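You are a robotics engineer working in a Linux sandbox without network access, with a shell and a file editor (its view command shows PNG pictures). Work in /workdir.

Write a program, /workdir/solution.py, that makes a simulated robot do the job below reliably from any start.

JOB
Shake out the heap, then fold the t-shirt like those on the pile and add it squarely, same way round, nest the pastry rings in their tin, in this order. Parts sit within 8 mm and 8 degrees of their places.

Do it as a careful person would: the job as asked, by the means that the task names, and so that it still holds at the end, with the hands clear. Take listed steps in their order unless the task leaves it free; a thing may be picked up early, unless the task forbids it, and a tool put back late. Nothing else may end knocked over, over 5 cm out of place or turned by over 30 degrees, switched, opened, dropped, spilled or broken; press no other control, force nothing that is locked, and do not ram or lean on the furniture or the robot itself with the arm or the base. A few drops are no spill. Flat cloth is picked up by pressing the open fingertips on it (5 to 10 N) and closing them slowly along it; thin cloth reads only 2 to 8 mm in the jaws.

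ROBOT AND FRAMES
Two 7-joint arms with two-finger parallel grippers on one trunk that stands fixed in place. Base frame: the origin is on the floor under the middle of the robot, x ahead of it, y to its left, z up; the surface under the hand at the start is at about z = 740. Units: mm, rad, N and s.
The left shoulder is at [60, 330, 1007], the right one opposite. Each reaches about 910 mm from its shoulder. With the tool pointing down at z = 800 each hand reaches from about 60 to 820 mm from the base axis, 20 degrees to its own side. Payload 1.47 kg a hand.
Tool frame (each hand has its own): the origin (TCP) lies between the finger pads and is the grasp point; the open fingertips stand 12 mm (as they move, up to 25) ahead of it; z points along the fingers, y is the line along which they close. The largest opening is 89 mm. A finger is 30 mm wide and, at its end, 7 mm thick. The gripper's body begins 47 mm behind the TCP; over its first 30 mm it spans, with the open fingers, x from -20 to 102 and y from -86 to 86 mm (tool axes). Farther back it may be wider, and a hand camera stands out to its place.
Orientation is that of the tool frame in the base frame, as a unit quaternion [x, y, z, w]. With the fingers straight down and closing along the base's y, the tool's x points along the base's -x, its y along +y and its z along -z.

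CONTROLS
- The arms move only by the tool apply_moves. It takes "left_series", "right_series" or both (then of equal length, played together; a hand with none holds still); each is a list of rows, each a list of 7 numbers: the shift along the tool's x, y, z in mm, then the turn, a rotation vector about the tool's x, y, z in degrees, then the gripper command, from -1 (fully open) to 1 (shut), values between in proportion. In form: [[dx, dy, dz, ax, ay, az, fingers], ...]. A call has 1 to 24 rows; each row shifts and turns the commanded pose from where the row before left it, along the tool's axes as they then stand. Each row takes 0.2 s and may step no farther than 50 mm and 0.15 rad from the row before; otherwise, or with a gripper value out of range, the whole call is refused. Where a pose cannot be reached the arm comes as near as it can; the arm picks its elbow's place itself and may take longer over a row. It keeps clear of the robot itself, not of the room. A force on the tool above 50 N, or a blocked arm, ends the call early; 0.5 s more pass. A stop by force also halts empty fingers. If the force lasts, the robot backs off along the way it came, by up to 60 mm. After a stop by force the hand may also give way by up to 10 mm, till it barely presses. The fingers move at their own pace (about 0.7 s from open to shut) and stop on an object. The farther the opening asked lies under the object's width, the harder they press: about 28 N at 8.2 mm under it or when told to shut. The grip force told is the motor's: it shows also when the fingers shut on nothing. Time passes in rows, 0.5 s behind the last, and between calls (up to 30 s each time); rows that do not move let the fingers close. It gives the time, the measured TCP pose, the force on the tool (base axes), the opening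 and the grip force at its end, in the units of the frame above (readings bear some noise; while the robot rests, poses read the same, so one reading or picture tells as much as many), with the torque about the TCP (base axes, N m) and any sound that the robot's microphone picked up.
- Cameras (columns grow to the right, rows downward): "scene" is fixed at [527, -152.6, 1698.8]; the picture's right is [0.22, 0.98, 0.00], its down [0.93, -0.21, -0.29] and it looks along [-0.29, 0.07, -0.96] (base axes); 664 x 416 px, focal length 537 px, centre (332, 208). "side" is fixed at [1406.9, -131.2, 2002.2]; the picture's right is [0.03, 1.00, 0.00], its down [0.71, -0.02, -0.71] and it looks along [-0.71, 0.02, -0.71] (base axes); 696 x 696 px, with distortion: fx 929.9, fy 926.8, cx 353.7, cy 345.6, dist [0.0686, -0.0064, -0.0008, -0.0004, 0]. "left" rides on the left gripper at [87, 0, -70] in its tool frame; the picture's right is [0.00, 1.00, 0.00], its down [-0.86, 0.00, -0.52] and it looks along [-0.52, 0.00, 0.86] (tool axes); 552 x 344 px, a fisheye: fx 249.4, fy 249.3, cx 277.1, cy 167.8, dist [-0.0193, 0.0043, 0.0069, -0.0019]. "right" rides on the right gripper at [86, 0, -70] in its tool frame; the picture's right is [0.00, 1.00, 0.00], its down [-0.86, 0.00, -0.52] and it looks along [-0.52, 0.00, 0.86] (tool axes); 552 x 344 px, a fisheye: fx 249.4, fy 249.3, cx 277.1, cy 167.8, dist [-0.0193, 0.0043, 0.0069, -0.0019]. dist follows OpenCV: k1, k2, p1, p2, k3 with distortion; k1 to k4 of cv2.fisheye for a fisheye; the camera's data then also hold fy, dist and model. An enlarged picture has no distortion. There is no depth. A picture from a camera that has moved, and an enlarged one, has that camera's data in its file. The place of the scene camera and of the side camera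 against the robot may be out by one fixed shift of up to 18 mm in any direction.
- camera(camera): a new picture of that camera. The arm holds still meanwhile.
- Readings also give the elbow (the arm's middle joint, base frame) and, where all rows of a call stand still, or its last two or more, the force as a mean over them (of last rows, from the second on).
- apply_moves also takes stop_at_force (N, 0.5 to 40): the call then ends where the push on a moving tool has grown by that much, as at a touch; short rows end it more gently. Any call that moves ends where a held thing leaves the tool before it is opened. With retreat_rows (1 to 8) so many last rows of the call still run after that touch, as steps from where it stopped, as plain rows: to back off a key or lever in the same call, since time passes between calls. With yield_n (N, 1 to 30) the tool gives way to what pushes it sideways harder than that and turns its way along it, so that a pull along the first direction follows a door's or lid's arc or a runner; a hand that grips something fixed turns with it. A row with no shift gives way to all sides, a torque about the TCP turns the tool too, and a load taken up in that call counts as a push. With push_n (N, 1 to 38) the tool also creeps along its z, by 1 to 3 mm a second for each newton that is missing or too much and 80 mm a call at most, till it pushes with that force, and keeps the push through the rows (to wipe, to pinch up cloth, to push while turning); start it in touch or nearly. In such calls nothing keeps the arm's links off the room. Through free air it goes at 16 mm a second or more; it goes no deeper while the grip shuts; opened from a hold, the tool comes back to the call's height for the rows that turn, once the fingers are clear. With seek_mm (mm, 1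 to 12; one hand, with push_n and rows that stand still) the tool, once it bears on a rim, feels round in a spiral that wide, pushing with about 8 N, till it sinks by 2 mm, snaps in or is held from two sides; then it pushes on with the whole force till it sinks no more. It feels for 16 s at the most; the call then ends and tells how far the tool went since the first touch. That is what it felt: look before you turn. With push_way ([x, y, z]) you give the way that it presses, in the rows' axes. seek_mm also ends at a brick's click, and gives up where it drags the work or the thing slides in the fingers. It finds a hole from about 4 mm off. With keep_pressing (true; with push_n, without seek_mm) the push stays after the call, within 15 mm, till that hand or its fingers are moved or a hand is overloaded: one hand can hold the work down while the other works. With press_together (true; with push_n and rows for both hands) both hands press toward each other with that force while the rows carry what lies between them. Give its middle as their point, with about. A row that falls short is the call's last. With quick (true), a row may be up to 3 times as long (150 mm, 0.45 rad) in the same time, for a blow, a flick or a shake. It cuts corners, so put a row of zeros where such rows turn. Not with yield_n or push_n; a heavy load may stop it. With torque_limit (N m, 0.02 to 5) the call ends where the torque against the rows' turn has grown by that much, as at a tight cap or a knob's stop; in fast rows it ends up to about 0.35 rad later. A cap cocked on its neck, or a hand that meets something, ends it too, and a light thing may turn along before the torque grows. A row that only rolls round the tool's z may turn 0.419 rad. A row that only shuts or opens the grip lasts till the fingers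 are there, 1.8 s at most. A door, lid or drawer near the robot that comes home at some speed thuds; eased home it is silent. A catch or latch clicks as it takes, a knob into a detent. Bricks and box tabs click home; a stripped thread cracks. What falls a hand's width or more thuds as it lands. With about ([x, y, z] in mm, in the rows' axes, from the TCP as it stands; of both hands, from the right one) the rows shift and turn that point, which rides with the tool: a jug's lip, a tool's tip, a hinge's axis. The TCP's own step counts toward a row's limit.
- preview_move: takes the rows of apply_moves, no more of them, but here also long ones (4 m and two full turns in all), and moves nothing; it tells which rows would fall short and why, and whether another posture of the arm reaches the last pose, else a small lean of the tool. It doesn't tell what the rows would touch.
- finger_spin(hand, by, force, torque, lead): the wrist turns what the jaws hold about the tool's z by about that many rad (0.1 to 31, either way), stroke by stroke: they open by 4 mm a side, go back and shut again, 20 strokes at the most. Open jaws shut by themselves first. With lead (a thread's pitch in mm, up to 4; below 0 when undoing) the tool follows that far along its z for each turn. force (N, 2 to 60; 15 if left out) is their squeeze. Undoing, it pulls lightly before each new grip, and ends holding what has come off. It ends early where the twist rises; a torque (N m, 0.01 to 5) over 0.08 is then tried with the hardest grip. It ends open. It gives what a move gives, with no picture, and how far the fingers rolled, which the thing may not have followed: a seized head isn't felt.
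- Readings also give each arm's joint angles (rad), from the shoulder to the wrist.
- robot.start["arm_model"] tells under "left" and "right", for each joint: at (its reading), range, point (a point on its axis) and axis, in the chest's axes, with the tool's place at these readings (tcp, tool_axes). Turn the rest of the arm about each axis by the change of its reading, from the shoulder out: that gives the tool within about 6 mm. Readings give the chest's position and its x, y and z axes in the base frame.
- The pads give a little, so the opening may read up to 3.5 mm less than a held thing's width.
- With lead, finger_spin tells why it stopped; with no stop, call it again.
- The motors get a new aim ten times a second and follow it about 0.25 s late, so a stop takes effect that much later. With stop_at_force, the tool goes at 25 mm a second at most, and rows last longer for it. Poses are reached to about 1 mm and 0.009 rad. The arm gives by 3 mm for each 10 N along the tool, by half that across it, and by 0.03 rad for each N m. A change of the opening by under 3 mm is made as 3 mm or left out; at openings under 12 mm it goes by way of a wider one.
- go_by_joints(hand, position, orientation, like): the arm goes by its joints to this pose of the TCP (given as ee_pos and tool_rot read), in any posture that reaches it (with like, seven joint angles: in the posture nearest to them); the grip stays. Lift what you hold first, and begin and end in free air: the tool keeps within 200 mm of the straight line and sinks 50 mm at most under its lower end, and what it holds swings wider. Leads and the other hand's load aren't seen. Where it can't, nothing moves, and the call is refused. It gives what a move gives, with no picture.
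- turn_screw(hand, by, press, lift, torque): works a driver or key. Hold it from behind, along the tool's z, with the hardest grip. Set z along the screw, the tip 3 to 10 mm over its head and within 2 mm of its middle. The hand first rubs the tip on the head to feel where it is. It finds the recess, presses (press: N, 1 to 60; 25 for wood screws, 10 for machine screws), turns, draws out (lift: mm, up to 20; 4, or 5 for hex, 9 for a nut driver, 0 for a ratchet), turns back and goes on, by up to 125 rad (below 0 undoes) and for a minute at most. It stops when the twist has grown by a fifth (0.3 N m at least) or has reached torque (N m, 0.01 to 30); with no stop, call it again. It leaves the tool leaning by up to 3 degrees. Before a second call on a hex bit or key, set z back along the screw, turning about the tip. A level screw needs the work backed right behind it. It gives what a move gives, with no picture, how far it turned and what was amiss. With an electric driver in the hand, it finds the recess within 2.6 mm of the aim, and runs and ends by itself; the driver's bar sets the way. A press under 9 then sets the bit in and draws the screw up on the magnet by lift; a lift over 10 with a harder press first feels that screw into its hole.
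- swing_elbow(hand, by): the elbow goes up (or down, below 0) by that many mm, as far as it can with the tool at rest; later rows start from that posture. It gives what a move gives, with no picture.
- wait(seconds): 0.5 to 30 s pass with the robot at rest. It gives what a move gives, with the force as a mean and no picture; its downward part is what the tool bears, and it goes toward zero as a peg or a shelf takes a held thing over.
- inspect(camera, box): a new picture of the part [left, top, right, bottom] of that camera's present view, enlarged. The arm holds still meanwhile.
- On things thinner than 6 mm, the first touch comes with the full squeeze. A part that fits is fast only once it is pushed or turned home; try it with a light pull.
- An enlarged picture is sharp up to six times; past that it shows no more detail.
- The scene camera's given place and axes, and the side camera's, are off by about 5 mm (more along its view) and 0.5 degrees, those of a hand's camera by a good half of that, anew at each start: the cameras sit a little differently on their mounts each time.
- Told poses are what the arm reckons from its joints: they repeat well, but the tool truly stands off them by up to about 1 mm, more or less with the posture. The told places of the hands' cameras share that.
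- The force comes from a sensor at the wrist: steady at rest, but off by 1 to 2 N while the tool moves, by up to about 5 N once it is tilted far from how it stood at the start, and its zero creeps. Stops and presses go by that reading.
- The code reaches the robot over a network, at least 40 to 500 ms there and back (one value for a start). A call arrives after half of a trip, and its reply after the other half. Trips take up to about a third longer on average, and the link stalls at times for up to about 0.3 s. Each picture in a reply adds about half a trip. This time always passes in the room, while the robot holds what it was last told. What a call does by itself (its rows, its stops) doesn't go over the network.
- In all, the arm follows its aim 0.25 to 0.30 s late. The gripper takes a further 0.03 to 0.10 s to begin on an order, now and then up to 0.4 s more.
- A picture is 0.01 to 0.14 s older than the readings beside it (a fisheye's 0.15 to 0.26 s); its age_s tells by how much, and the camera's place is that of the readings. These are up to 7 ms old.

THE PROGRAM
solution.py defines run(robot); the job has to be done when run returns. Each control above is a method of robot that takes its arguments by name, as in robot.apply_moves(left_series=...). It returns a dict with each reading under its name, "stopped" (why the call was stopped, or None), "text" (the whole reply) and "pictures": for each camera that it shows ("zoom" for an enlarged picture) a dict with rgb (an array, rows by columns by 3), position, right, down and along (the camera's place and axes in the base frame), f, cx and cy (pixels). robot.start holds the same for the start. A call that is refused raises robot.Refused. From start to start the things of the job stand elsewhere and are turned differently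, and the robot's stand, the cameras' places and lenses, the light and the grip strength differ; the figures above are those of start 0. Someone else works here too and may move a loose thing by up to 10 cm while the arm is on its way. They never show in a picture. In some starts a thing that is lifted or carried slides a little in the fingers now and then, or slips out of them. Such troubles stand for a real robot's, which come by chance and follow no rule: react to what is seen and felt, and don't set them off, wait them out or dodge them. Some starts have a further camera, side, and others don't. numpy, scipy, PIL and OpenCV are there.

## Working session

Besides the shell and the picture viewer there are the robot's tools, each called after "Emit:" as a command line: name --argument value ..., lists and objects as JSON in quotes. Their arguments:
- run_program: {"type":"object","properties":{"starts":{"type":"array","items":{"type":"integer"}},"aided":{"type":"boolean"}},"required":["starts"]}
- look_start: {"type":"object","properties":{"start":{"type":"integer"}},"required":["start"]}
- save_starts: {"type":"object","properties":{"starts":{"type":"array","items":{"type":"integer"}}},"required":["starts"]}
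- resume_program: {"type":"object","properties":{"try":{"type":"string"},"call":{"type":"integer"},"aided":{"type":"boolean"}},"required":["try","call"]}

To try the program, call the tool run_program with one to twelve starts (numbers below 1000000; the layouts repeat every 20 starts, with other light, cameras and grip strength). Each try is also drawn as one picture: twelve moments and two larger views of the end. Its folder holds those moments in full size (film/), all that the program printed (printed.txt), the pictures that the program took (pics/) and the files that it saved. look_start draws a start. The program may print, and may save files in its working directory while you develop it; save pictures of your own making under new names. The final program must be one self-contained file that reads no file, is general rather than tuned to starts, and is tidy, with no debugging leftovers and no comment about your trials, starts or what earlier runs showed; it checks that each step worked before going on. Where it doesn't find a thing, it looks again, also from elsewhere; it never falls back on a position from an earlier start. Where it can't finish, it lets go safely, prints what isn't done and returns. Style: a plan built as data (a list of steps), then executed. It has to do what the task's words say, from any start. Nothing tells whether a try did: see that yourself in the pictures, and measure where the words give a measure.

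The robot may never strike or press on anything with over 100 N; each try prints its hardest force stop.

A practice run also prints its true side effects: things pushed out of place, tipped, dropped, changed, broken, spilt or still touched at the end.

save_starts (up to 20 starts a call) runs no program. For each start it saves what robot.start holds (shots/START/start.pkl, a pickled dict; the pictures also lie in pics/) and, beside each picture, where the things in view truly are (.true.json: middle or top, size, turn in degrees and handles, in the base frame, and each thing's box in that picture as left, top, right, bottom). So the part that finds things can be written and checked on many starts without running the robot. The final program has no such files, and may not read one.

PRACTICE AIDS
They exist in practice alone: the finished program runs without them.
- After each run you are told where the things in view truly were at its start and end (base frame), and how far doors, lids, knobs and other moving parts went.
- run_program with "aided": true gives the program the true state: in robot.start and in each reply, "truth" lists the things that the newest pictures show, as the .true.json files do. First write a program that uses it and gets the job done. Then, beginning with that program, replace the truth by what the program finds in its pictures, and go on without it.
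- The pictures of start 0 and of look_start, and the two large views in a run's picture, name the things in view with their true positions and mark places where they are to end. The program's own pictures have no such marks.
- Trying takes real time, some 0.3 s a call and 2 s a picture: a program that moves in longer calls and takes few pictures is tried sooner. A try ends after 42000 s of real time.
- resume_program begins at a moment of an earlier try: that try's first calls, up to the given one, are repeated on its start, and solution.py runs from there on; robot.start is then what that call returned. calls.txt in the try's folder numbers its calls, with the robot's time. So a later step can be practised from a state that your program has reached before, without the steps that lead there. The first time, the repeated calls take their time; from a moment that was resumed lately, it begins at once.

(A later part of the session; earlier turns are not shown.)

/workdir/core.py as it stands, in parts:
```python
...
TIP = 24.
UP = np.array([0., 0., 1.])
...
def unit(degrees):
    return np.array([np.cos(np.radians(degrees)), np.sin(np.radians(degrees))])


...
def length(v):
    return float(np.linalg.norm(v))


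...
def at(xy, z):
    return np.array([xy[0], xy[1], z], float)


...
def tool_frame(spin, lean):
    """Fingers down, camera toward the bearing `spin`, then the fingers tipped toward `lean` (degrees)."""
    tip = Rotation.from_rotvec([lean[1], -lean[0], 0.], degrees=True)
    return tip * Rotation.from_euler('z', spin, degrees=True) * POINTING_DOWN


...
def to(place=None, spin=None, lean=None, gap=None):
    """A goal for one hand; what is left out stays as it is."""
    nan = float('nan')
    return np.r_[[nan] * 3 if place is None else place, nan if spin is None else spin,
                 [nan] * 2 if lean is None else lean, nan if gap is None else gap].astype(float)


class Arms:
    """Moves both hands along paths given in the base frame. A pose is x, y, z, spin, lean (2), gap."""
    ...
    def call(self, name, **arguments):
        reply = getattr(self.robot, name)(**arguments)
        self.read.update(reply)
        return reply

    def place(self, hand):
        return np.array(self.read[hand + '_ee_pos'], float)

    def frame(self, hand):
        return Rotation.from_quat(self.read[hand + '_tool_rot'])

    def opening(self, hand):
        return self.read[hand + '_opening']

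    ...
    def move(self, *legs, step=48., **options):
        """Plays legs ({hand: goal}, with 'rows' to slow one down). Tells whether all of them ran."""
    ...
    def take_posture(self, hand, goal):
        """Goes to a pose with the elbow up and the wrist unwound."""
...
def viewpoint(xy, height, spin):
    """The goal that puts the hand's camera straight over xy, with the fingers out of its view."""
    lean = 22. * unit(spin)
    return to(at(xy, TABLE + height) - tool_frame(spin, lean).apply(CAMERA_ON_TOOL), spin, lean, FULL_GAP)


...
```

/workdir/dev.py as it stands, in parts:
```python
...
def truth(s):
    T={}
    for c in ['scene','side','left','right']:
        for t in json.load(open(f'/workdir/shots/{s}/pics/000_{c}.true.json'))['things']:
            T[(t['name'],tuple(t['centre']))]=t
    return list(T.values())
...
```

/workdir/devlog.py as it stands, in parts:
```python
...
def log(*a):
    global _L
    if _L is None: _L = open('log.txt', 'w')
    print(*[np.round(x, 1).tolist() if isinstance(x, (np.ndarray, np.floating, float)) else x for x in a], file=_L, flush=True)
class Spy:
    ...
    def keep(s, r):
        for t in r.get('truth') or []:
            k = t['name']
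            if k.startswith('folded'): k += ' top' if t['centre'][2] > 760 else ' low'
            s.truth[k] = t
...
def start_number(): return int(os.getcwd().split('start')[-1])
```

```bash
cd /workdir; python3 - <<'E'
import re,json,glob,numpy as np
for r in ['007_start%d'%i for i in range(7)]+['008_start%d'%i for i in range(7,14)]:
    L=open(f'runs/{r}/log.txt').read().split('\n')
    tr=[json.loads(l.split('truth ',1)[1]) for l in L if l.startswith('     truth')]
    print(r, 'after lay1', [c[:2] for c in tr[1]['own_corners']], '|', [l for l in L if l.startswith(('far tip','left holds','HOLD','tip'))][:6])
E
grep -h -A2 "push_n" runs/008_start{7,8,10}/log.txt | grep -v "^--" | cut -c1-120 | head -40; sed -n 90,93p exp008.py | cut -c1-330
```

```text
007_start0 after lay1 [[287, -215], [304, -174], [403, -125], [264, -162]] | ['tip [330.0, -330.0] dist 242.1 truth (3, np.float64(9.486832980505138))', 'left holds (3, 20)', 'tip [536.0, -396.0] dist 369.7 truth (2, np.float64(37.013511046643494))', 'HOLD (3, 19) (1, 57)', 'HOLD (3, 19) (2, 27)']
007_start1 after lay1 [[273, -208], [297, -173], [414, -133], [256, -147]] | ['tip [502.0, -280.0] dist 241.0 truth (2, np.float64(16.278820596099706))', 'left holds (2, 33)', 'tip [600.0, -322.0] dist 381.0 truth (0, np.float64(1.4142135623730951))', 'HOLD (2, 32) (0, 32)', 'HOLD (2, 30) (3, 25)']
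007_start2 after lay1 [[375, -136], [363, -165], [295, -198], [396, -159]] | ['tip [474.0, -294.0] dist 226.1 truth (3, np.float64(15.033296378372908))', 'left holds (3, 19)', 'tip [550.0, -382.0] dist 371.4 truth (2, np.float64(19.4164878389476))', 'HOLD (3, 19) (2, 37)']
#11 apply_moves 167s t=31.2 {'push_n': 8} 
     left 11 [324.9, -297.4, 768.1] F [-1.1, 0.0, 8.3] open 3.9 q [0.8, 1.0, 0.6, 1.1, -0.6, 1.1, 0.8]
pinched {'left': 3.9}
#17 apply_moves 175s t=47.0 {'push_n': 8} 
     right 11 [462.6, -338.8, 771.2] F [-0.2, -0.1, 8.0] open 3.6 q [-0.2, 0.2, 0.2, 2.5, -0.1, 0.5, 0.8]
pinched {'right': 3.6}
#27 apply_moves 228s t=74.6 {'push_n': 8} 
     left 10 [486.7, -234.0, 767.7] F [-0.5, 1.3, 7.8] open 4.5 q [0.7, 1.2, 0.5, 0.9, -0.5, 1.2, -1.2]
     right 10 [312.6, -442.3, 767.1] F [0.2, 0.4, 7.9] open 3.6 q [-1.0, -0.2, 0.7, 2.9, 0.4, 0.4, 1.6]
#33 apply_moves 156s t=93.8 {'push_n': 8} 
     left 10 [279.9, -218.2, 768.5] F [0.8, -1.4, 7.6] open 4.5 q [0.8, 0.7, 0.5, 1.7, -0.5, 0.8, -0.1]
     right 10 [279.6, -492.3, 766.6] F [0.7, 1.1, 7.5] open 4.5 q [-1.2, -0.2, 0.6, 2.9, 0.4, 0.4, 0.7]
#42 apply_moves 211s t=120.0 {'push_n': 8} 
     right 10 [341.8, -560.4, 766.9] F [-0.4, 0.3, 7.9] open 3.3 q [-0.8, 0.1, 0.1, 2.6, -0.0, 0.4, -0.7]
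pinched {'right': 3.3}
#49 apply_moves 130s t=135.4 {'push_n': 8} 
     right 10 [411.0, -171.0, 766.6] F [-0.2, -0.9, 9.4] open 3.6 q [-1.6, -0.3, 2.1, 2.5, 0.6, 0.5, 0.0]
pinched {'right': 3.6}
#11 apply_moves 319s t=32.2 {'push_n': 8} 
     left 11 [326.5, -299.4, 767.9] F [0.9, 0.5, 7.6] open 6.5 q [0.9, 1.1, 0.6, 1.1, -0.5, 1.1, 0.7]
pinched {'left': 6.5}
#17 apply_moves 325s t=53.3 {'push_n': 8} 
     right 11 [491.9, -313.2, 768.3] F [-0.1, -1.1, 7.7] open 6.1 q [-0.1, 0.2, 0.1, 2.4, -0.1, 0.5, 0.3]
pinched {'right': 6.1}
#24 apply_moves 239s t=76.2 {'push_n': 8} 
     right 11 [377.3, -473.8, 766.4] F [0.5, 0.0, 6.7] open 4.8 q [-0.6, 0.0, 0.2, 2.7, -0.0, 0.4, 0.7]
pinched {'right': 4.8}
#34 apply_moves 149s t=100.0 {'push_n': 8} 
     left 11 [527.2, -230.1, 768.0] F [-0.3, -0.5, 7.6] open 3.7 q [0.6, 1.2, 0.6, 0.8, -0.6, 1.1, -0.6]
     right 11 [501.4, -508.8, 766.4] F [-0.6, 0.7, 7.6] open 4.1 q [-0.8, 0.4, 0.4, 2.2, -0.3, 0.6, 1.5]
#40 apply_moves 265s t=125.3 {'push_n': 8} 
     left 11 [250.4, -217.2, 767.0] F [0.7, 0.4, 7.7] open 3.7 q [0.7, 0.8, 0.7, 1.7, -0.6, 0.8, 0.0]
     right 11 [242.8, -486.7, 766.3] F [0.0, -0.9, 7.8] open 3.7 q [-1.1, -0.3, 0.5, 3.0, 0.4, 0.4, 0.6]
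#49 apply_moves 153s t=146.6 {'push_n': 8} 
     right 11 [322.5, -525.8, 769.9] F [0.3, -0.5, 8.2] open 4.4 q [-0.7, -0.0, 0.1, 2.8, 0.0, 0.4, -0.6]
pinched {'right': 4.4}
#56 apply_moves 292s t=164.8 {'push_n': 8} 
     right 11 [405.0, -188.2, 768.5] F [-0.4, -1.4, 6.9] open 4.4 q [-1.6, -0.2, 2.0, 2.6, 0.5, 0.5, 0.1]
pinched {'right': 4.4}
#11 apply_moves 278s t=30.6 {'push_n': 8} 
        top = np.array([400, -250, 1150.]); end = np.array([440, -470, 775.])
        s.go({R: to(at(c, 980))}, {R: to(top)}, *s.shake({R: top}, (0, 0, 50)), {R: to([340, -190, 1080]), 'step': 45}, {R: to(end), 'step': 48}, step=BRISK)
        s.look(pre=s.release([R], 50))
        a.move({R: to([330, -520, 1100])}, step=FAST)Traceback (most recent call last):
  File "<stdin>", line 4, in <module>
    return _default_decoder.decode(s)
           ~~~~~~~~~~~~~~~~~~~~~~~^^^
    obj, end = self.raw_decode(s, idx=_w(s, 0).end())
               ~~~~~~~~~~~~~~~^^^^^^^^^^^^^^^^^^^^^^^
    obj, end = self.scan_once(s, idx)
               ~~~~~~~~~~~~~~^^^^^^^^
json.decoder.JSONDecodeError: Expecting ',' delimiter: line 1 column 234 (char 233)
```

```bash
cd /workdir; tail -n 32 runs/008_start12/log.txt | sed -e 's/"corners": \[\[[^"]*\]\], //' | cut -c1-250 | head -26; cat kin.py | head -60; cat fake.py
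```

```text
     truth {"centre": [556, -310, 941], "top_z": 1051, "own_corners": [[562, -315, 1025], [547, -226, 848], [494, -280, 819], [565, -264, 915]], "lies_open": 0.12, "neck": [554, -271, 837]}
#77 apply_moves 34s t=209.1 {} 
     right 2 [551.8, -306.5, 1050.4] F [0.1, -0.1, -0.5] open 5.3 q [0.0, 0.7, 0.1, 0.8, 3.1, -1.6, -2.1]
#78 camera 4s t=209.1 {'camera': 'side'} 
     truth {"centre": [554, -310, 941], "top_z": 1052, "own_corners": [[559, -315, 1026], [548, -226, 848], [493, -278, 820], [564, -264, 916]], "lies_open": 0.12, "neck": [553, -270, 838]}
#79 apply_moves 23s t=210.0 {} 
     right 24 [551.9, -306.4, 1050.4] F [0.2, -0.1, -0.6] open 5.3 q [0.0, 0.7, 0.1, 0.8, 3.1, -1.6, -2.1]
     text: right hand out of reach, approached as far as the arm can: row 1 (row 1: joint 5, 6 at its end (1 is at the shoulder); short by 27.0 mm and 0.017 rad) | right joints allow a turn about the tool's z of: [5.061, -1.047]
OFF None
#80 camera 4s t=210.0 {'camera': 'side'} 
     truth {"centre": [554, -310, 941], "top_z": 1052, "own_corners": [[559, -315, 1026], [550, -227, 848], [494, -276, 820], [564, -264, 915]], "lies_open": 0.12, "neck": [553, -270, 837]}
#81 apply_moves 60s t=212.4 {} 
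     right 13 [572.3, -106.1, 915.5] F [-0.1, 0.1, 0.7] open 4.8 q [0.5, 0.6, 0.1, 1.4, 2.6, -0.9, -1.3]
     text: right hand out of reach, approached as far as the arm can: row 8 (row 8: the arm would meet the other arm; short by 21.0 mm and 0.035 rad) | right joints allow a turn about the tool's z of: [4.712, 0.0]
#82 camera 4s t=212.4 {'camera': 'side'} 
     truth {"centre": [589, -138, 818], "top_z": 927, "own_corners": [[589, -118, 897], [585, -105, 741], [518, -166, 741], [606, -96, 772]], "lies_open": 0.16, "neck": [583, -158, 741]}
#83 apply_moves 44s t=214.1 {} 
     right 15 [575.9, -80.2, 897.7] F [0.7, -0.2, 0.5] open 8.1 q [0.5, 0.7, 0.1, 1.3, 2.6, -1.0, -1.3]
     text: right hand out of reach, approached as far as the arm can: row 2 (row 2: the arm would meet the other arm; short by 14.0 mm and 0.0 rad) | right joints allow a turn about the tool's z of: [4.538, -0.698]
OFF None
#84 camera 4s t=214.1 {'camera': 'side'} 
     truth {"centre": [586, -117, 772], "top_z": 843, "own_corners": [[599, -87, 801], [585, -105, 742], [518, -167, 741], [599, -92, 749]], "lies_open": 0.2, "neck": [583, -158, 741]}
#85 apply_moves 18s t=215.6 {} 
     right 7 [575.9, -80.2, 897.7] F [0.7, -0.1, 0.6] open 4.4 q [0.5, 0.7, 0.1, 1.3, 2.6, -1.0, -1.3]
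     text: right hand out of reach, approached as far as the arm can: row 1 (row 1: the arm would meet the other arm; short by 22.0 mm and 0.0 rad) | right joints allow a turn about the tool's z of: [4.538, -0.698]
#86 apply_moves 7s t=217.7 {'quick': True} 
import numpy as np, pickle
from scipy.spatial.transform import Rotation as Rot
from scipy.optimize import least_squares
M=pickle.load(open('/workdir/shots/0/start.pkl','rb'))['arm_model']
CH=np.array([0,0,1007.])
def fk(h,q,pts=False):
    m=M[h]; R=np.eye(3); t=np.zeros(3); P=[]
    for a,p,d in zip(m['axis'],m['point'],np.array(q)-m['at']):
        a=np.array(a);a=a/np.linalg.norm(a);p=np.array(p)
        P.append(R@p+t+CH)
        Ri=Rot.from_rotvec(a*d).as_matrix()
        t=R@(p-Ri@p)+t; R=R@Ri
    T=R@np.array(m['tool_axes']).T
    p=R@np.array(m['tcp'])+t+CH
    return (p,T,np.array(P)) if pts else (p,T)
NOM=np.array([0,0,0,1.5,0,1,0.])
def ik(h,p,R,q0=None,w=3):
    rg=np.array(M[h]['range']); R=R.as_matrix()
    if q0 is None:
        s=1 if h=='left' else -1
        q0=NOM.copy(); q0[0]=-s*np.arctan2(p[1]-330*s,p[0]-60)
    q0=np.clip(q0,rg[:,0]+.01,rg[:,1]-.01)
    def f(q):
        a,T=fk(h,q)
        return np.r_[a-p,300*Rot.from_matrix(T@R.T).as_rotvec(),w*q[2],w*.1*(q-q0)]
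    r=least_squares(f,q0,bounds=(rg[:,0],rg[:,1]))
    return r.x,np.linalg.norm(r.fun[:6])
"""offline stand-in for the robot: checks row limits and reach only"""
import numpy as np, glob
from scipy.spatial.transform import Rotation as Rot
from dev import start, truth, loadpic
from kin import ik, fk
class Fake:
    class Refused(Exception): pass
    def __init__(s,S,pic=None):
        s.start=start(S); s.start['truth']=truth(S); s.d=dict(s.start); s.d.pop('truth'); s.d.pop('pictures'); s.d.update(stopped=None,text=''); s.t=0; s.n=0
        s.q={h:np.array(s.d[h+'_joint angles']) for h in ('left','right')}; s.pic=pic
    def apply_moves(s,left_series=None,right_series=None,quick=False,**k):
        m=3 if quick else 1; n=0; s.n+=1
        if left_series and right_series: assert len(left_series)==len(right_series)
        for h,rows in (('left',left_series),('right',right_series)):
            if not rows: continue
            assert 1<=len(rows)<=24; n=len(rows)
            p=np.array(s.d[h+'_ee_pos']);R=Rot.from_quat(s.d[h+'_tool_rot']); worst=0; j7=0
            for r in rows:
                assert np.linalg.norm(r[:3])<=50*m and np.radians(np.linalg.norm(r[3:6]))<=.15*m and abs(r[6])<=1
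                p=p+R.apply(r[:3]);R=R*Rot.from_rotvec(np.radians(r[3:6]))
                q0=s.q[h].copy(); q0[3]=max(q0[3],.6)
                s.q[h],e=ik(h,p,R,q0,w=1); j7=max(j7,abs(s.q[h][6]),abs(s.q[h][4]))
                if e>worst: worst=e; at=(p.round(),s.q[h].round(2))
            if worst>2 or j7>2.5 or s.q[h][3]>3.05: print('  call',s.n,'reach',h,round(worst),round(j7,2),at)
            s.d[h+'_ee_pos']=p.round(1).tolist();s.d[h+'_tool_rot']=R.as_quat().tolist();s.d[h+'_joint angles']=s.q[h].tolist()
            s.d[h+'_opening']=max(3.,(1-rows[-1][6])*44.35)
        s.t+=n*.2+.8; s.d['time']=round(s.t,1); return dict(s.d)
    def go_by_joints(s,hand,position,orientation,like):
        s.n+=1; s.q[hand],e=ik(hand,np.array(position),Rot.from_quat(orientation),np.array(like))
        if e>2: print('  reach joints',hand,e)
        s.d[hand+'_ee_pos']=position;s.d[hand+'_tool_rot']=orientation;s.d[hand+'_joint angles']=s.q[hand].tolist(); return dict(s.d)
    def wait(s,seconds): s.n+=1; s.t+=seconds; return dict(s.d)
    def camera(s,camera):
        s.n+=1; s.t+=.5; return {'stopped':None,'text':'','pictures':{camera:s.start['pictures'].get(camera)}}
    def inspect(s,camera,box):
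        s.n+=1; s.t+=.5; r={'stopped':None,'text':'','pictures':{}}
        r['pictures']['zoom']=s.pic(s,r); return r
```

```bash
cd /workdir; for r in 007_start{0,1,2,3,4,5,6} 008_start{7,8,9,10,11,12,13}; do echo "$r: $(grep -E '^(far tip|left holds|HOLD|tip)' runs/$r/log.txt | sed -e 's/np.float64//; s/\.[0-9]*//g' | head -6 | tr '\n' ';')"; done; echo; for r in 008_start{7,8,9,10,11,12,13}; do grep truth runs/$r/log.txt | sed -n '2p' | grep -o '"own_corners.*'; done
```

```text
007_start0: tip [330, -330] dist 242 truth (3, (9));left holds (3, 20);tip [536, -396] dist 369 truth (2, (37));HOLD (3, 19) (1, 57);HOLD (3, 19) (2, 27);
007_start1: tip [502, -280] dist 241 truth (2, (16));left holds (2, 33);tip [600, -322] dist 381 truth (0, (1));HOLD (2, 32) (0, 32);HOLD (2, 30) (3, 25);
007_start2: tip [474, -294] dist 226 truth (3, (15));left holds (3, 19);tip [550, -382] dist 371 truth (2, (19));HOLD (3, 19) (2, 37);
007_start3: tip [362, -340] dist 215 truth (2, (8));left holds (2, 27);tip [590, -398] dist 412 truth (3, (11));HOLD (2, 27) (3, 29);
007_start4: tip [500, -316] dist 205 truth (3, (17));left holds (2, 316);tip [496, -576] dist 487 truth (1, (159));HOLD (1, 522) (1, 156);
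007_start5: tip [356, -316] dist 238 truth (3, (12));left holds (3, 21);tip [476, -404] dist 333 truth (1, (54));HOLD (3, 21) (1, 113);HOLD (3, 21) (2, 29);
007_start6: tip [350, -318] dist 240 truth (3, (12));left holds (3, 32);tip [584, -320] dist 365 truth (1, (20));HOLD (3, 33) (1, 38);HOLD (3, 32) (2, 29);
008_start7: far tip [306, -280] taken [306, -280];left holds (3, 20);HOLD (3, 21) (2, 92);
008_start8: far tip [308, -282] taken [308, -282];left holds (3, 28);HOLD (3, 28) (1, 131);HOLD (3, 28) (2, 30);
008_start9: far tip [376, -258] taken [314, -302];left holds (3, 39);HOLD (1, 410) (1, 101);
008_start10: far tip [310, -276] taken [312, -278];left holds (3, 19);HOLD (3, 22) (1, 146);HOLD (3, 22) (2, 29);
008_start11: far tip [330, -264] taken [294, -332];left holds (3, 41);HOLD (3, 40) (3, 436);
008_start12: far tip [454, -254] taken [326, -300];left holds (2, 24);HOLD (2, 23) (0, 34);HOLD (2, 23) (3, 24);
008_start13: far tip [474, -284] taken [486, -288];left holds (3, 56);HOLD (3, 62) (1, 37);HOLD (3, 71) (2, 24);

"own_corners": [[341, -368, 742], [396, -371, 769], [442, -283, 741], [328, -295, 747]], "lies_open": 0.25, "neck": [394, -292, 742]}
"own_corners": [[335, -376, 742], [419, -388, 753], [468, -266, 741], [315, -298, 747]], "lies_open": 0.26, "neck": [374, -304, 741]}
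"own_corners": [[338, -383, 742], [388, -371, 771], [452, -299, 741], [325, -329, 745]], "lies_open": 0.26, "neck": [397, -305, 745]}
"own_corners": [[341, -368, 742], [395, -371, 767], [457, -297, 741], [329, -302, 747]], "lies_open": 0.25, "neck": [392, -298, 742]}
"own_corners": [[355, -374, 743], [403, -369, 775], [451, -268, 741], [315, -352, 746]], "lies_open": 0.28, "neck": [435, -275, 760]}
"own_corners": [[443, -301, 756], [455, -348, 769], [333, -306, 741], [475, -287, 744]], "lies_open": 0.23, "neck": [385, -344, 742]}
"own_corners": [[456, -303, 774], [418, -333, 783], [319, -333, 741], [483, -317, 747]], "lies_open": 0.25, "neck": [387, -342, 745]}
```

```bash
cd /workdir
cat > exp009.py <<'E'
import sys, traceback, pickle; sys.path.insert(0, '/workdir')
from core import *
from devlog import *
L, R = 'left', 'right'
def run(robot):
    S = start_number(); spy = Spy(robot); a = Arms(spy); V = S % 7; keep = []
    def shot(hand, tag, box=(147, 3, 407, 263)):
        p = a.call('inspect', camera=hand, box=list(box))['pictures']['zoom']
        keep.append((tag, p, dict(spy.truth), a.place(hand), a.frame(hand).as_quat())); pickle.dump(keep, open('keep.pkl', 'wb'))
    def tip(xy, z, spin, lean): return to(at(xy, z) - TIP * tool_frame(spin, lean).apply(UP), spin, lean, 10)
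    try:
        a.take_posture(R, viewpoint((470, -370), 560, 0.)); a.take_posture(L, viewpoint((370, 60), 460, -45.))
        shot(L, 'survey')
        sp, ln = [(-80, 45), (-80, 35), (-80, 22), (0, 0), (0, 0), (-60, 35), (-80, 55)][V]
        lean = ln * unit(sp)
        a.move({R: tip((655, -215), 950, 0, (0, 0))}, step=100)
        if V == 4: a.call('swing_elbow', hand=R, by=-90); log('elbow', a.read['right_elbow'])
        seq = [('UL0', (262, -215), 830, (655, -215), 830), ('UL1', (262, -215), 765, (655, -215), 765), ('UL2', (262, -350), 900, (655, -350), 900),
               ('UL3', (262, -175), 765, (655, -215), 765), ('UR0', (262, -365), 830, (655, -400), 830), ('UR1', (262, -365), 765, (655, -400), 765),
               ('UR2', (262, -230), 900, (655, -265), 900), ('OR1', (250, -445), 765, (655, -520), 765), ('OR2', (250, -390), 810, (655, -400), 900),
               ('OL1', (250, -185), 765, (655, -130), 830)]
        for name, pl, zl, pr, zr in seq:
            ok = a.move({L: tip(pl, zl, sp, lean), R: tip(pr, zr, 0, (0, 0))})
            log(name, ok, 'missL', length(a.place(L) - tip(pl, zl, sp, lean)[:3]), 'missR', length(a.place(R) - tip(pr, zr, 0, (0, 0))[:3]), a.read['right_elbow'])
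        a.move({L: to([330, 20, 950], -45, (0, 0)), R: to([655, -450, 950])}, step=100)
        a.move({R: to([690, -430, 775], 0, (0, 0), 36)}, step=60)
        p = a.pose[R][:3].copy(); t0 = spy.t
        gaps, jig, wait = [([0], 0, 2), ([24, 12, 0], 0, 2), ([24, 12, 0], 1.2, 2), ([28, 20, 12, 0, 0], 2., 3), ([0, 0, 0, 0], 1.2, 3), ([22, 0], .3, 1), ([30, 24, 18, 12, 0, 0], .6, 2)][V]
        a.move({R: to(), 'rows': wait}, *[{R: to(p + np.array([jig * (1 - i % 2), 0, 0]), gap=g)} for i, g in enumerate(gaps)], push_n=8)
        log('PINCH', gaps, jig, wait, 'took', spy.t - t0, a.place(R), a.opening(R), a.read['right_wrist_force'])
        for g in (20, 36, 55, 75):
            a.move({R: to([690, -430, 772], gap=g), 'rows': 3}); a.move({R: to(), 'rows': 6}, push_n=8); log('TOUCH', g, a.place(R), a.read['right_wrist_force'])
        a.move({R: to([600, -430, 1000])}, step=100)
        T = {k: v for k, v in spy.truth.items() if 'ring' in k}; log(T)
        tin = np.array(T['ring tin']['centre'][:2])
        for spin in (-135, 45):
            a.move({L: viewpoint(tin, 230, spin)}, step=100); shot(L, 'tin')
        order = ['largest', 'large', 'medium', 'small', 'smallest'][::1 if V % 2 else -1]
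        for n in order:
            t = spy.truth[n + ' pastry ring']; c = np.array(t['centre'][:2]); d = {'largest': 58, 'large': 48, 'medium': 39, 'small': 29, 'smallest': 20}[n]
            others = [np.array(v['centre'][:2]) for k, v in spy.truth.items() if 'ring' in k and k != n + ' pastry ring']
            spin = max(range(-110, 21, 10), key=lambda s: min(length(c + sg * (d / 2 + 10) * unit(s + 90) - o) for o in others for sg in (1, -1)))
            a.move({L: viewpoint(c, 200, spin)}, step=100); shot(L, 'over ' + n)
            ext = 24 - 12 * (d / 89) ** 2.5; z = 772 - (9 if V < 4 else 12) + ext
            a.move({L: to(at(c, z + 45), spin, (0, 0), d + 16)}, step=100); shot(L, 'near ' + n, (127, 20, 427, 320))
            a.move({L: to(at(c, z))}, {L: to(gap=d - 4), 'rows': 3}, step=30); log('GRIP', n, a.opening(L), a.read['left_grasp_force'])
            tin = np.array(spy.truth['ring tin']['centre'][:2])
            a.move({L: to(at(c, z + 55))}, {L: to(at(tin, z + 55))}, {L: to(at(tin, z + 40))}, step=60); shot(L, 'hold ' + n, (127, 20, 427, 320))
            low = z + (2 if V % 2 == 0 or n == 'largest' else 11 if V < 4 else 14) + (2 if V >= 4 and d > 45 else 0)
            ok = a.move({L: to(at(tin, low))}, step=12, stop_at_force=3); log('SET', n, ok, a.place(L) - at(tin, low), a.read['left_wrist_force'])
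            a.move({L: to(gap=d + 6), 'rows': 3}, {L: to(at(tin, z + 50))}, step=40)
            a.move({L: viewpoint(tin, 200, spin)}, step=100); shot(L, 'after ' + n)
            log('NOW', {k: v['centre'] for k, v in spy.truth.items() if 'ring' in k})
        print('done')
    except Exception as e: log(traceback.format_exc()); print('error', repr(e)[:60])
E
cp exp009.py solution.py; python3 -c "
from dev import *
for t in truth(0):
    if 'ring' in t['name']: print(t)
"
```

```text
{'name': 'ring tin', 'centre': [440.0, -21.0, 751.0], 'size': [70.0, 70.0, 22.0], 'yaw': -74.0, 'tilt': 0, 'foot_top_z': [740.0, 762.0], 'box': [436, 89, 474, 133]}
{'name': 'largest pastry ring', 'centre': [464.0, 102.0, 756.0], 'size': [58.0, 58.0, 32.0], 'yaw': -84.0, 'tilt': 0, 'foot_top_z': [740.0, 772.0], 'box': [478, 111, 507, 146]}
{'name': 'large pastry ring', 'centre': [304.0, -40.0, 756.0], 'size': [48.0, 48.0, 32.0], 'yaw': -67.0, 'tilt': 0, 'foot_top_z': [740.0, 772.0], 'box': [441, 16, 483, 60]}
{'name': 'medium pastry ring', 'centre': [263.0, 65.0, 756.0], 'size': [39.0, 39.0, 32.0], 'yaw': -96.0, 'tilt': 0, 'foot_top_z': [740.0, 772.0], 'box': [482, 11, 519, 52]}
{'name': 'small pastry ring', 'centre': [393.0, 164.0, 756.0], 'size': [29.0, 29.0, 32.0], 'yaw': -84.0, 'tilt': 0, 'foot_top_z': [740.0, 772.0], 'box': [506, 92, 526, 113]}
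{'name': 'smallest pastry ring', 'centre': [395.0, 75.0, 756.0], 'size': [20.0, 20.0, 32.0], 'yaw': -80.0, 'tilt': 0, 'foot_top_z': [740.0, 772.0], 'box': [484, 89, 502, 105]}
```

Emit:
run_program --starts '[0,1,2,3,4,5,6]' --aided true

```text
start 0: the program ran to its end; ended at 156 s after 85 calls; force stops 0; side effects: none; picture: runs/009_start0/film.png
truly, at the start (base frame, mm): pink t-shirt middle [494.0, -325.0, 775.0], its own corners (two of the hem, then the upper outer ends) [[428.0, -321.0, 741.0], [486.0, -320.0, 741.0], [529.0, -419.0, 741.0], [439.0, -247.0, 746.0]], the middle of its top edge [580.0, -325.0, 750.0], 19% lying open; ring tin middle [440.0, -21.0, 751.0], turned -74.0 degrees; largest pastry ring middle [464.0, 102.0, 756.0], turned -84.0 degrees; large pastry ring middle [304.0, -40.0, 756.0], turned -67.0 degrees; medium pastry ring middle [263.0, 65.0, 756.0], turned -96.0 degrees; small pastry ring middle [393.0, 164.0, 756.0], turned -84.0 degrees; smallest pastry ring middle [395.0, 75.0, 756.0], turned -80.0 degrees; folded pink t-shirt middle [666.0, 32.0, 771.0], turned -85.0 degrees; folded pink t-shirt middle [666.0, 39.0, 750.0], turned -87.0 degrees; espresso cup middle [353.0, -638.0, 764.0], turned 90.0 degrees; white truffle middle [283.0, -615.0, 753.0], turned -90.0 degrees
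truly, at the end (base frame, mm): pink t-shirt middle [494.0, -325.0, 775.0], its own corners (two of the hem, then the upper outer ends) [[428.0, -321.0, 741.0], [486.0, -320.0, 741.0], [529.0, -419.0, 741.0], [439.0, -247.0, 746.0]], the middle of its top edge [580.0, -325.0, 750.0], 19% lying open; ring tin middle [440.0, -21.0, 751.0], turned -74.0 degrees; largest pastry ring middle [438.0, -20.0, 760.0], turned -80.0 degrees; large pastry ring middle [439.0, -21.0, 760.0], turned -67.0 degrees; medium pastry ring middle [440.0, -20.0, 760.0], turned -95.0 degrees; small pastry ring middle [440.0, -21.0, 760.0], turned -84.0 degrees; smallest pastry ring middle [347.0, 133.0, 756.0], turned -79.0 degrees; folded pink t-shirt middle [666.0, 32.0, 771.0], turned -85.0 degrees; folded pink t-shirt middle [666.0, 39.0, 750.0], turned -87.0 degrees; checked napkin middle [838.0, -331.0, 766.0], its own corners [[832.0, -343.0, 741.0], [761.0, -419.0, 746.0], [949.0, -332.0, 744.0], [888.0, -226.0, 740.0]], 19% lying open; espresso cup middle [353.0, -638.0, 764.0], turned 90.0 degrees; leaflet middle [784.0, -750.0, 873.0], turned -90.0 degrees; white truffle middle [283.0, -615.0, 753.0], turned -90.0 degrees; serving board middle [528.0, -778.0, 747.0], turned -90.0 degrees
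done

start 1: the program ran to its end; ended at 130 s after 85 calls; force stops 0; side effects: none; picture: runs/009_start1/film.png
truly, at the start (base frame, mm): pink t-shirt middle [494.0, -325.0, 775.0], its own corners (two of the hem, then the upper outer ends) [[428.0, -321.0, 741.0], [486.0, -320.0, 741.0], [528.0, -420.0, 741.0], [439.0, -247.0, 746.0]], the middle of its top edge [580.0, -326.0, 750.0], 19% lying open; ring tin middle [489.0, 75.0, 751.0], turned -102.0 degrees; largest pastry ring middle [373.0, 73.0, 756.0], turned -108.0 degrees; large pastry ring middle [325.0, -51.0, 756.0], turned -74.0 degrees; medium pastry ring middle [263.0, 26.0, 756.0], turned -89.0 degrees; small pastry ring middle [404.0, 158.0, 756.0], turned -69.0 degrees; smallest pastry ring middle [326.0, 161.0, 756.0], turned -56.0 degrees; folded pink t-shirt middle [686.0, -41.0, 771.0], turned -92.0 degrees; folded pink t-shirt middle [684.0, -40.0, 750.0], turned -95.0 degrees
truly, at the end (base frame, mm): pink t-shirt middle [494.0, -325.0, 775.0], its own corners (two of the hem, then the upper outer ends) [[428.0, -321.0, 741.0], [486.0, -320.0, 741.0], [528.0, -420.0, 741.0], [439.0, -247.0, 746.0]], the middle of its top edge [580.0, -326.0, 750.0], 19% lying open; ring tin middle [498.0, 57.0, 751.0], turned -85.0 degrees; largest pastry ring middle [501.0, 54.0, 760.0], turned -86.0 degrees; large pastry ring middle [503.0, 53.0, 760.0], turned -56.0 degrees; medium pastry ring middle [504.0, 53.0, 760.0], turned -86.0 degrees; small pastry ring middle [444.0, 130.0, 755.0], turned 111.0 degrees; smallest pastry ring middle [498.0, 58.0, 760.0], turned -54.0 degrees; folded pink t-shirt middle [684.0, -40.0, 750.0], turned -95.0 degrees; folded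 pink t-shirt middle [686.0, -41.0, 771.0], turned -92.0 degrees; checked napkin middle [838.0, -331.0, 766.0], its own corners [[832.0, -343.0, 741.0], [761.0, -419.0, 746.0], [949.0, -332.0, 744.0], [888.0, -226.0, 740.0]], 19% lying open; espresso cup middle [353.0, -638.0, 764.0], turned 90.0 degrees; leaflet middle [783.0, -750.0, 873.0], turned -90.0 degrees; serving board middle [528.0, -778.0, 747.0], turned -90.0 degrees
done

start 2: the program ran to its end; ended at 129 s after 85 calls; force stops 0; side effects: none; picture: runs/009_start2/film.png
truly, at the start (base frame, mm): pink t-shirt middle [486.0, -335.0, 775.0], its own corners (two of the hem, then the upper outer ends) [[552.0, -339.0, 741.0], [494.0, -340.0, 741.0], [451.0, -241.0, 741.0], [541.0, -414.0, 746.0]], the middle of its top edge [400.0, -335.0, 750.0], 19% lying open; ring tin middle [403.0, -33.0, 751.0], turned -63.0 degrees; largest pastry ring middle [412.0, 79.0, 756.0], turned -96.0 degrees; large pastry ring middle [302.0, -19.0, 756.0], turned -77.0 degrees; medium pastry ring middle [333.0, 60.0, 756.0], turned -84.0 degrees; small pastry ring middle [428.0, 148.0, 756.0], turned -75.0 degrees; smallest pastry ring middle [284.0, 38.0, 756.0], turned -81.0 degrees; folded pink t-shirt middle [646.0, 10.0, 771.0], turned -101.0 degrees; folded pink t-shirt middle [644.0, 10.0, 750.0], turned -104.0 degrees; espresso cup middle [353.0, -638.0, 764.0], turned 90.0 degrees; white truffle middle [283.0, -615.0, 753.0], turned -90.0 degrees
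truly, at the end (base frame, mm): pink t-shirt middle [486.0, -335.0, 775.0], its own corners (two of the hem, then the upper outer ends) [[552.0, -339.0, 741.0], [494.0, -340.0, 741.0], [451.0, -241.0, 741.0], [541.0, -414.0, 746.0]], the middle of its top edge [400.0, -335.0, 750.0], 19% lying open; ring tin middle [403.0, -33.0, 751.0], turned -63.0 degrees; largest pastry ring middle [403.0, -33.0, 760.0], turned -96.0 degrees; large pastry ring middle [402.0, -33.0, 760.0], turned -77.0 degrees; medium pastry ring middle [403.0, -33.0, 760.0], turned -85.0 degrees; small pastry ring middle [403.0, -34.0, 760.0], turned -76.0 degrees; smallest pastry ring middle [402.0, -33.0, 760.0], turned -83.0 degrees; folded pink t-shirt middle [646.0, 10.0, 771.0], turned -101.0 degrees; folded pink t-shirt middle [644.0, 10.0, 750.0], turned -104.0 degrees; checked napkin middle [838.0, -331.0, 766.0], its own corners [[832.0, -343.0, 741.0], [761.0, -419.0, 746.0], [949.0, -332.0, 744.0], [888.0, -226.0, 740.0]], 19% lying open; espresso cup middle [353.0, -638.0, 764.0], turned 90.0 degrees; leaflet middle [783.0, -750.0, 873.0], turned -90.0 degrees; white truffle middle [283.0, -615.0, 753.0], turned -90.0 degrees; serving board middle [528.0, -778.0, 747.0], turned -90.0 degrees
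done

start 3: the program ran to its end; ended at 124 s after 85 calls; force stops 0; side effects: none; picture: runs/009_start3/film.png
truly, at the start (base frame, mm): pink t-shirt middle [486.0, -335.0, 775.0], its own corners (two of the hem, then the upper outer ends) [[552.0, -339.0, 741.0], [494.0, -340.0, 741.0], [451.0, -241.0, 741.0], [541.0, -414.0, 746.0]], the middle of its top edge [400.0, -335.0, 750.0], 19% lying open; ring tin middle [384.0, -54.0, 751.0], turned -116.0 degrees; largest pastry ring middle [428.0, 75.0, 756.0], turned -79.0 degrees; large pastry ring middle [293.0, -50.0, 756.0], turned -78.0 degrees; medium pastry ring middle [262.0, 59.0, 756.0], turned -81.0 degrees; small pastry ring middle [352.0, 136.0, 756.0], turned -77.0 degrees; smallest pastry ring middle [360.0, 66.0, 756.0], turned -111.0 degrees; folded pink t-shirt middle [634.0, -9.0, 771.0], turned -89.0 degrees; folded pink t-shirt middle [632.0, -6.0, 750.0], turned -91.0 degrees; espresso cup middle [353.0, -638.0, 764.0], turned 90.0 degrees; white truffle middle [283.0, -615.0, 753.0], turned -90.0 degrees; mini canele middle [355.0, -725.0, 756.0], turned -90.0 degrees; mini tartlet middle [283.0, -688.0, 751.0], turned -90.0 degrees; serving board middle [528.0, -778.0, 747.0], turned -90.0 degrees
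truly, at the end (base frame, mm): pink t-shirt middle [486.0, -335.0, 775.0], its own corners (two of the hem, then the upper outer ends) [[552.0, -339.0, 741.0], [494.0, -340.0, 741.0], [451.0, -241.0, 741.0], [541.0, -414.0, 746.0]], the middle of its top edge [400.0, -335.0, 750.0], 19% lying open; ring tin middle [384.0, -54.0, 751.0], turned -116.0 degrees; largest pastry ring middle [384.0, -54.0, 760.0], turned -78.0 degrees; large pastry ring middle [291.0, -17.0, 764.0], turned -31.0 degrees; medium pastry ring middle [384.0, -53.0, 760.0], turned -81.0 degrees; small pastry ring middle [383.0, -52.0, 760.0], turned -76.0 degrees; smallest pastry ring middle [383.0, -47.0, 783.0], turned -116.0 degrees; folded pink t-shirt middle [634.0, -9.0, 771.0], turned -89.0 degrees; folded pink t-shirt middle [632.0, -6.0, 750.0], turned -91.0 degrees; checked napkin middle [838.0, -331.0, 766.0], its own corners [[832.0, -343.0, 741.0], [761.0, -419.0, 746.0], [949.0, -332.0, 744.0], [888.0, -226.0, 740.0]], 19% lying open; espresso cup middle [353.0, -638.0, 764.0], turned 90.0 degrees; leaflet middle [783.0, -750.0, 873.0], turned -90.0 degrees; white truffle middle [283.0, -615.0, 753.0], turned -90.0 degrees; serving board middle [528.0, -778.0, 747.0], turned -90.0 degrees
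done

start 4: the program ran to its end; ended at 146 s after 86 calls; force stops 0; side effects: none; picture: runs/009_start4/film.png
truly, at the start (base frame, mm): pink t-shirt middle [486.0, -335.0, 775.0], its own corners (two of the hem, then the upper outer ends) [[552.0, -339.0, 741.0], [494.0, -340.0, 741.0], [451.0, -241.0, 741.0], [541.0, -413.0, 746.0]], the middle of its top edge [400.0, -335.0, 750.0], 19% lying open; ring tin middle [395.0, -61.0, 751.0], turned -59.0 degrees; largest pastry ring middle [502.0, 72.0, 756.0], turned -84.0 degrees; large pastry ring middle [403.0, 36.0, 756.0], turned -75.0 degrees; medium pastry ring middle [330.0, 40.0, 756.0], turned -106.0 degrees; small pastry ring middle [370.0, 110.0, 756.0], turned -77.0 degrees; smallest pastry ring middle [303.0, 135.0, 756.0], turned -65.0 degrees; folded pink t-shirt middle [680.0, -32.0, 771.0], turned -86.0 degrees; folded pink t-shirt middle [681.0, -27.0, 750.0], turned -88.0 degrees; espresso cup middle [353.0, -638.0, 764.0], turned 90.0 degrees; white truffle middle [283.0, -615.0, 753.0], turned -90.0 degrees; checked napkin middle [838.0, -331.0, 766.0], its own corners [[832.0, -343.0, 741.0], [761.0, -419.0, 746.0], [949.0, -332.0, 744.0], [888.0, -226.0, 740.0]], 19% lying open; mini canele middle [355.0, -725.0, 756.0], turned -90.0 degrees
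truly, at the end (base frame, mm): pink t-shirt middle [486.0, -335.0, 775.0], its own corners (two of the hem, then the upper outer ends) [[552.0, -339.0, 741.0], [494.0, -340.0, 741.0], [451.0, -241.0, 741.0], [541.0, -413.0, 746.0]], the middle of its top edge [400.0, -335.0, 750.0], 19% lying open; ring tin middle [395.0, -61.0, 751.0], turned -59.0 degrees; largest pastry ring middle [395.0, -59.0, 780.0], turned -80.0 degrees; large pastry ring middle [402.0, -61.0, 760.0], turned -76.0 degrees; medium pastry ring middle [401.0, -60.0, 760.0], turned -104.0 degrees; small pastry ring middle [398.0, -61.0, 760.0], turned -74.0 degrees; smallest pastry ring middle [396.0, -62.0, 760.0], turned -74.0 degrees; folded pink t-shirt middle [681.0, -27.0, 750.0], turned -88.0 degrees; folded pink t-shirt middle [680.0, -32.0, 771.0], turned -86.0 degrees; checked napkin middle [838.0, -331.0, 766.0], its own corners [[832.0, -343.0, 741.0], [761.0, -419.0, 746.0], [949.0, -332.0, 744.0], [888.0, -226.0, 740.0]], 19% lying open; espresso cup middle [353.0, -638.0, 764.0], turned 90.0 degrees; leaflet middle [784.0, -750.0, 873.0], turned -90.0 degrees; white truffle middle [283.0, -615.0, 753.0], turned -90.0 degrees; serving board middle [528.0, -778.0, 747.0], turned -90.0 degrees
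done

start 5: the program ran to its end; ended at 130 s after 85 calls; force stops 0; side effects: none; picture: runs/009_start5/film.png
truly, at the start (base frame, mm): pink t-shirt middle [494.0, -325.0, 775.0], its own corners (two of the hem, then the upper outer ends) [[428.0, -321.0, 741.0], [486.0, -320.0, 741.0], [529.0, -419.0, 741.0], [439.0, -247.0, 746.0]], the middle of its top edge [580.0, -325.0, 750.0], 19% lying open; ring tin middle [405.0, -54.0, 751.0], turned -101.0 degrees; largest pastry ring middle [394.0, 68.0, 756.0], turned -108.0 degrees; large pastry ring middle [323.0, -22.0, 756.0], turned -95.0 degrees; medium pastry ring middle [315.0, 64.0, 756.0], turned -54.0 degrees; small pastry ring middle [408.0, 138.0, 756.0], turned -104.0 degrees; smallest pastry ring middle [284.0, 160.0, 756.0], turned -97.0 degrees; espresso cup middle [353.0, -638.0, 764.0], turned 90.0 degrees; white truffle middle [283.0, -615.0, 753.0], turned -90.0 degrees; folded pink t-shirt middle [611.0, -72.0, 771.0], turned -78.0 degrees
truly, at the end (base frame, mm): pink t-shirt middle [494.0, -325.0, 775.0], its own corners (two of the hem, then the upper outer ends) [[428.0, -321.0, 741.0], [486.0, -320.0, 741.0], [529.0, -419.0, 741.0], [439.0, -247.0, 746.0]], the middle of its top edge [580.0, -325.0, 750.0], 19% lying open; ring tin middle [405.0, -54.0, 751.0], turned -101.0 degrees; largest pastry ring middle [405.0, -54.0, 760.0], turned -106.0 degrees; large pastry ring middle [404.0, -54.0, 760.0], turned -98.0 degrees; medium pastry ring middle [405.0, -54.0, 760.0], turned -51.0 degrees; small pastry ring middle [404.0, -53.0, 760.0], turned -106.0 degrees; smallest pastry ring middle [403.0, -51.0, 760.0], turned -106.0 degrees; folded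 pink t-shirt middle [610.0, -62.0, 750.0], turned -81.0 degrees; folded pink t-shirt middle [611.0, -72.0, 771.0], turned -78.0 degrees; checked napkin middle [838.0, -331.0, 766.0], its own corners [[832.0, -343.0, 741.0], [761.0, -419.0, 746.0], [949.0, -332.0, 744.0], [888.0, -226.0, 740.0]], 19% lying open; espresso cup middle [353.0, -638.0, 764.0], turned 90.0 degrees; leaflet middle [784.0, -750.0, 873.0], turned -90.0 degrees; white truffle middle [283.0, -615.0, 753.0], turned -90.0 degrees; serving board middle [528.0, -778.0, 747.0], turned -90.0 degrees
done

start 6: the program ran to its end; ended at 135 s after 85 calls; force stops 0; side effects: none; picture: runs/009_start6/film.png
truly, at the start (base frame, mm): pink t-shirt middle [494.0, -325.0, 775.0], its own corners (two of the hem, then the upper outer ends) [[428.0, -321.0, 741.0], [486.0, -320.0, 741.0], [528.0, -420.0, 741.0], [439.0, -247.0, 746.0]], the middle of its top edge [580.0, -326.0, 750.0], 19% lying open; ring tin middle [467.0, -33.0, 751.0], turned -69.0 degrees; largest pastry ring middle [388.0, 84.0, 756.0], turned -94.0 degrees; large pastry ring middle [323.0, -40.0, 756.0], turned -82.0 degrees; medium pastry ring middle [298.0, 51.0, 756.0], turned -85.0 degrees; small pastry ring middle [457.0, 87.0, 756.0], turned -118.0 degrees; smallest pastry ring middle [432.0, 165.0, 756.0], turned -107.0 degrees; folded pink t-shirt middle [670.0, -4.0, 771.0], turned -99.0 degrees; folded pink t-shirt middle [668.0, -6.0, 750.0], turned -101.0 degrees
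truly, at the end (base frame, mm): pink t-shirt middle [494.0, -325.0, 775.0], its own corners (two of the hem, then the upper outer ends) [[428.0, -321.0, 741.0], [486.0, -320.0, 741.0], [528.0, -420.0, 741.0], [439.0, -247.0, 746.0]], the middle of its top edge [580.0, -326.0, 750.0], 19% lying open; ring tin middle [467.0, -33.0, 751.0], turned -69.0 degrees; largest pastry ring middle [464.0, -34.0, 760.0], turned -102.0 degrees; large pastry ring middle [466.0, -34.0, 760.0], turned -83.0 degrees; medium pastry ring middle [466.0, -33.0, 760.0], turned -89.0 degrees; small pastry ring middle [467.0, -33.0, 760.0], turned -118.0 degrees; smallest pastry ring middle [466.0, -31.0, 760.0], turned -106.0 degrees; folded pink t-shirt middle [670.0, -4.0, 771.0], turned -99.0 degrees; folded pink t-shirt middle [668.0, -6.0, 750.0], turned -101.0 degrees; checked napkin middle [838.0, -331.0, 766.0], its own corners [[832.0, -343.0, 741.0], [761.0, -419.0, 746.0], [949.0, -332.0, 744.0], [888.0, -226.0, 740.0]], 19% lying open; espresso cup middle [353.0, -638.0, 764.0], turned 90.0 degrees; leaflet middle [783.0, -750.0, 873.0], turned -90.0 degrees; serving board middle [528.0, -778.0, 747.0], turned -90.0 degrees
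done
```

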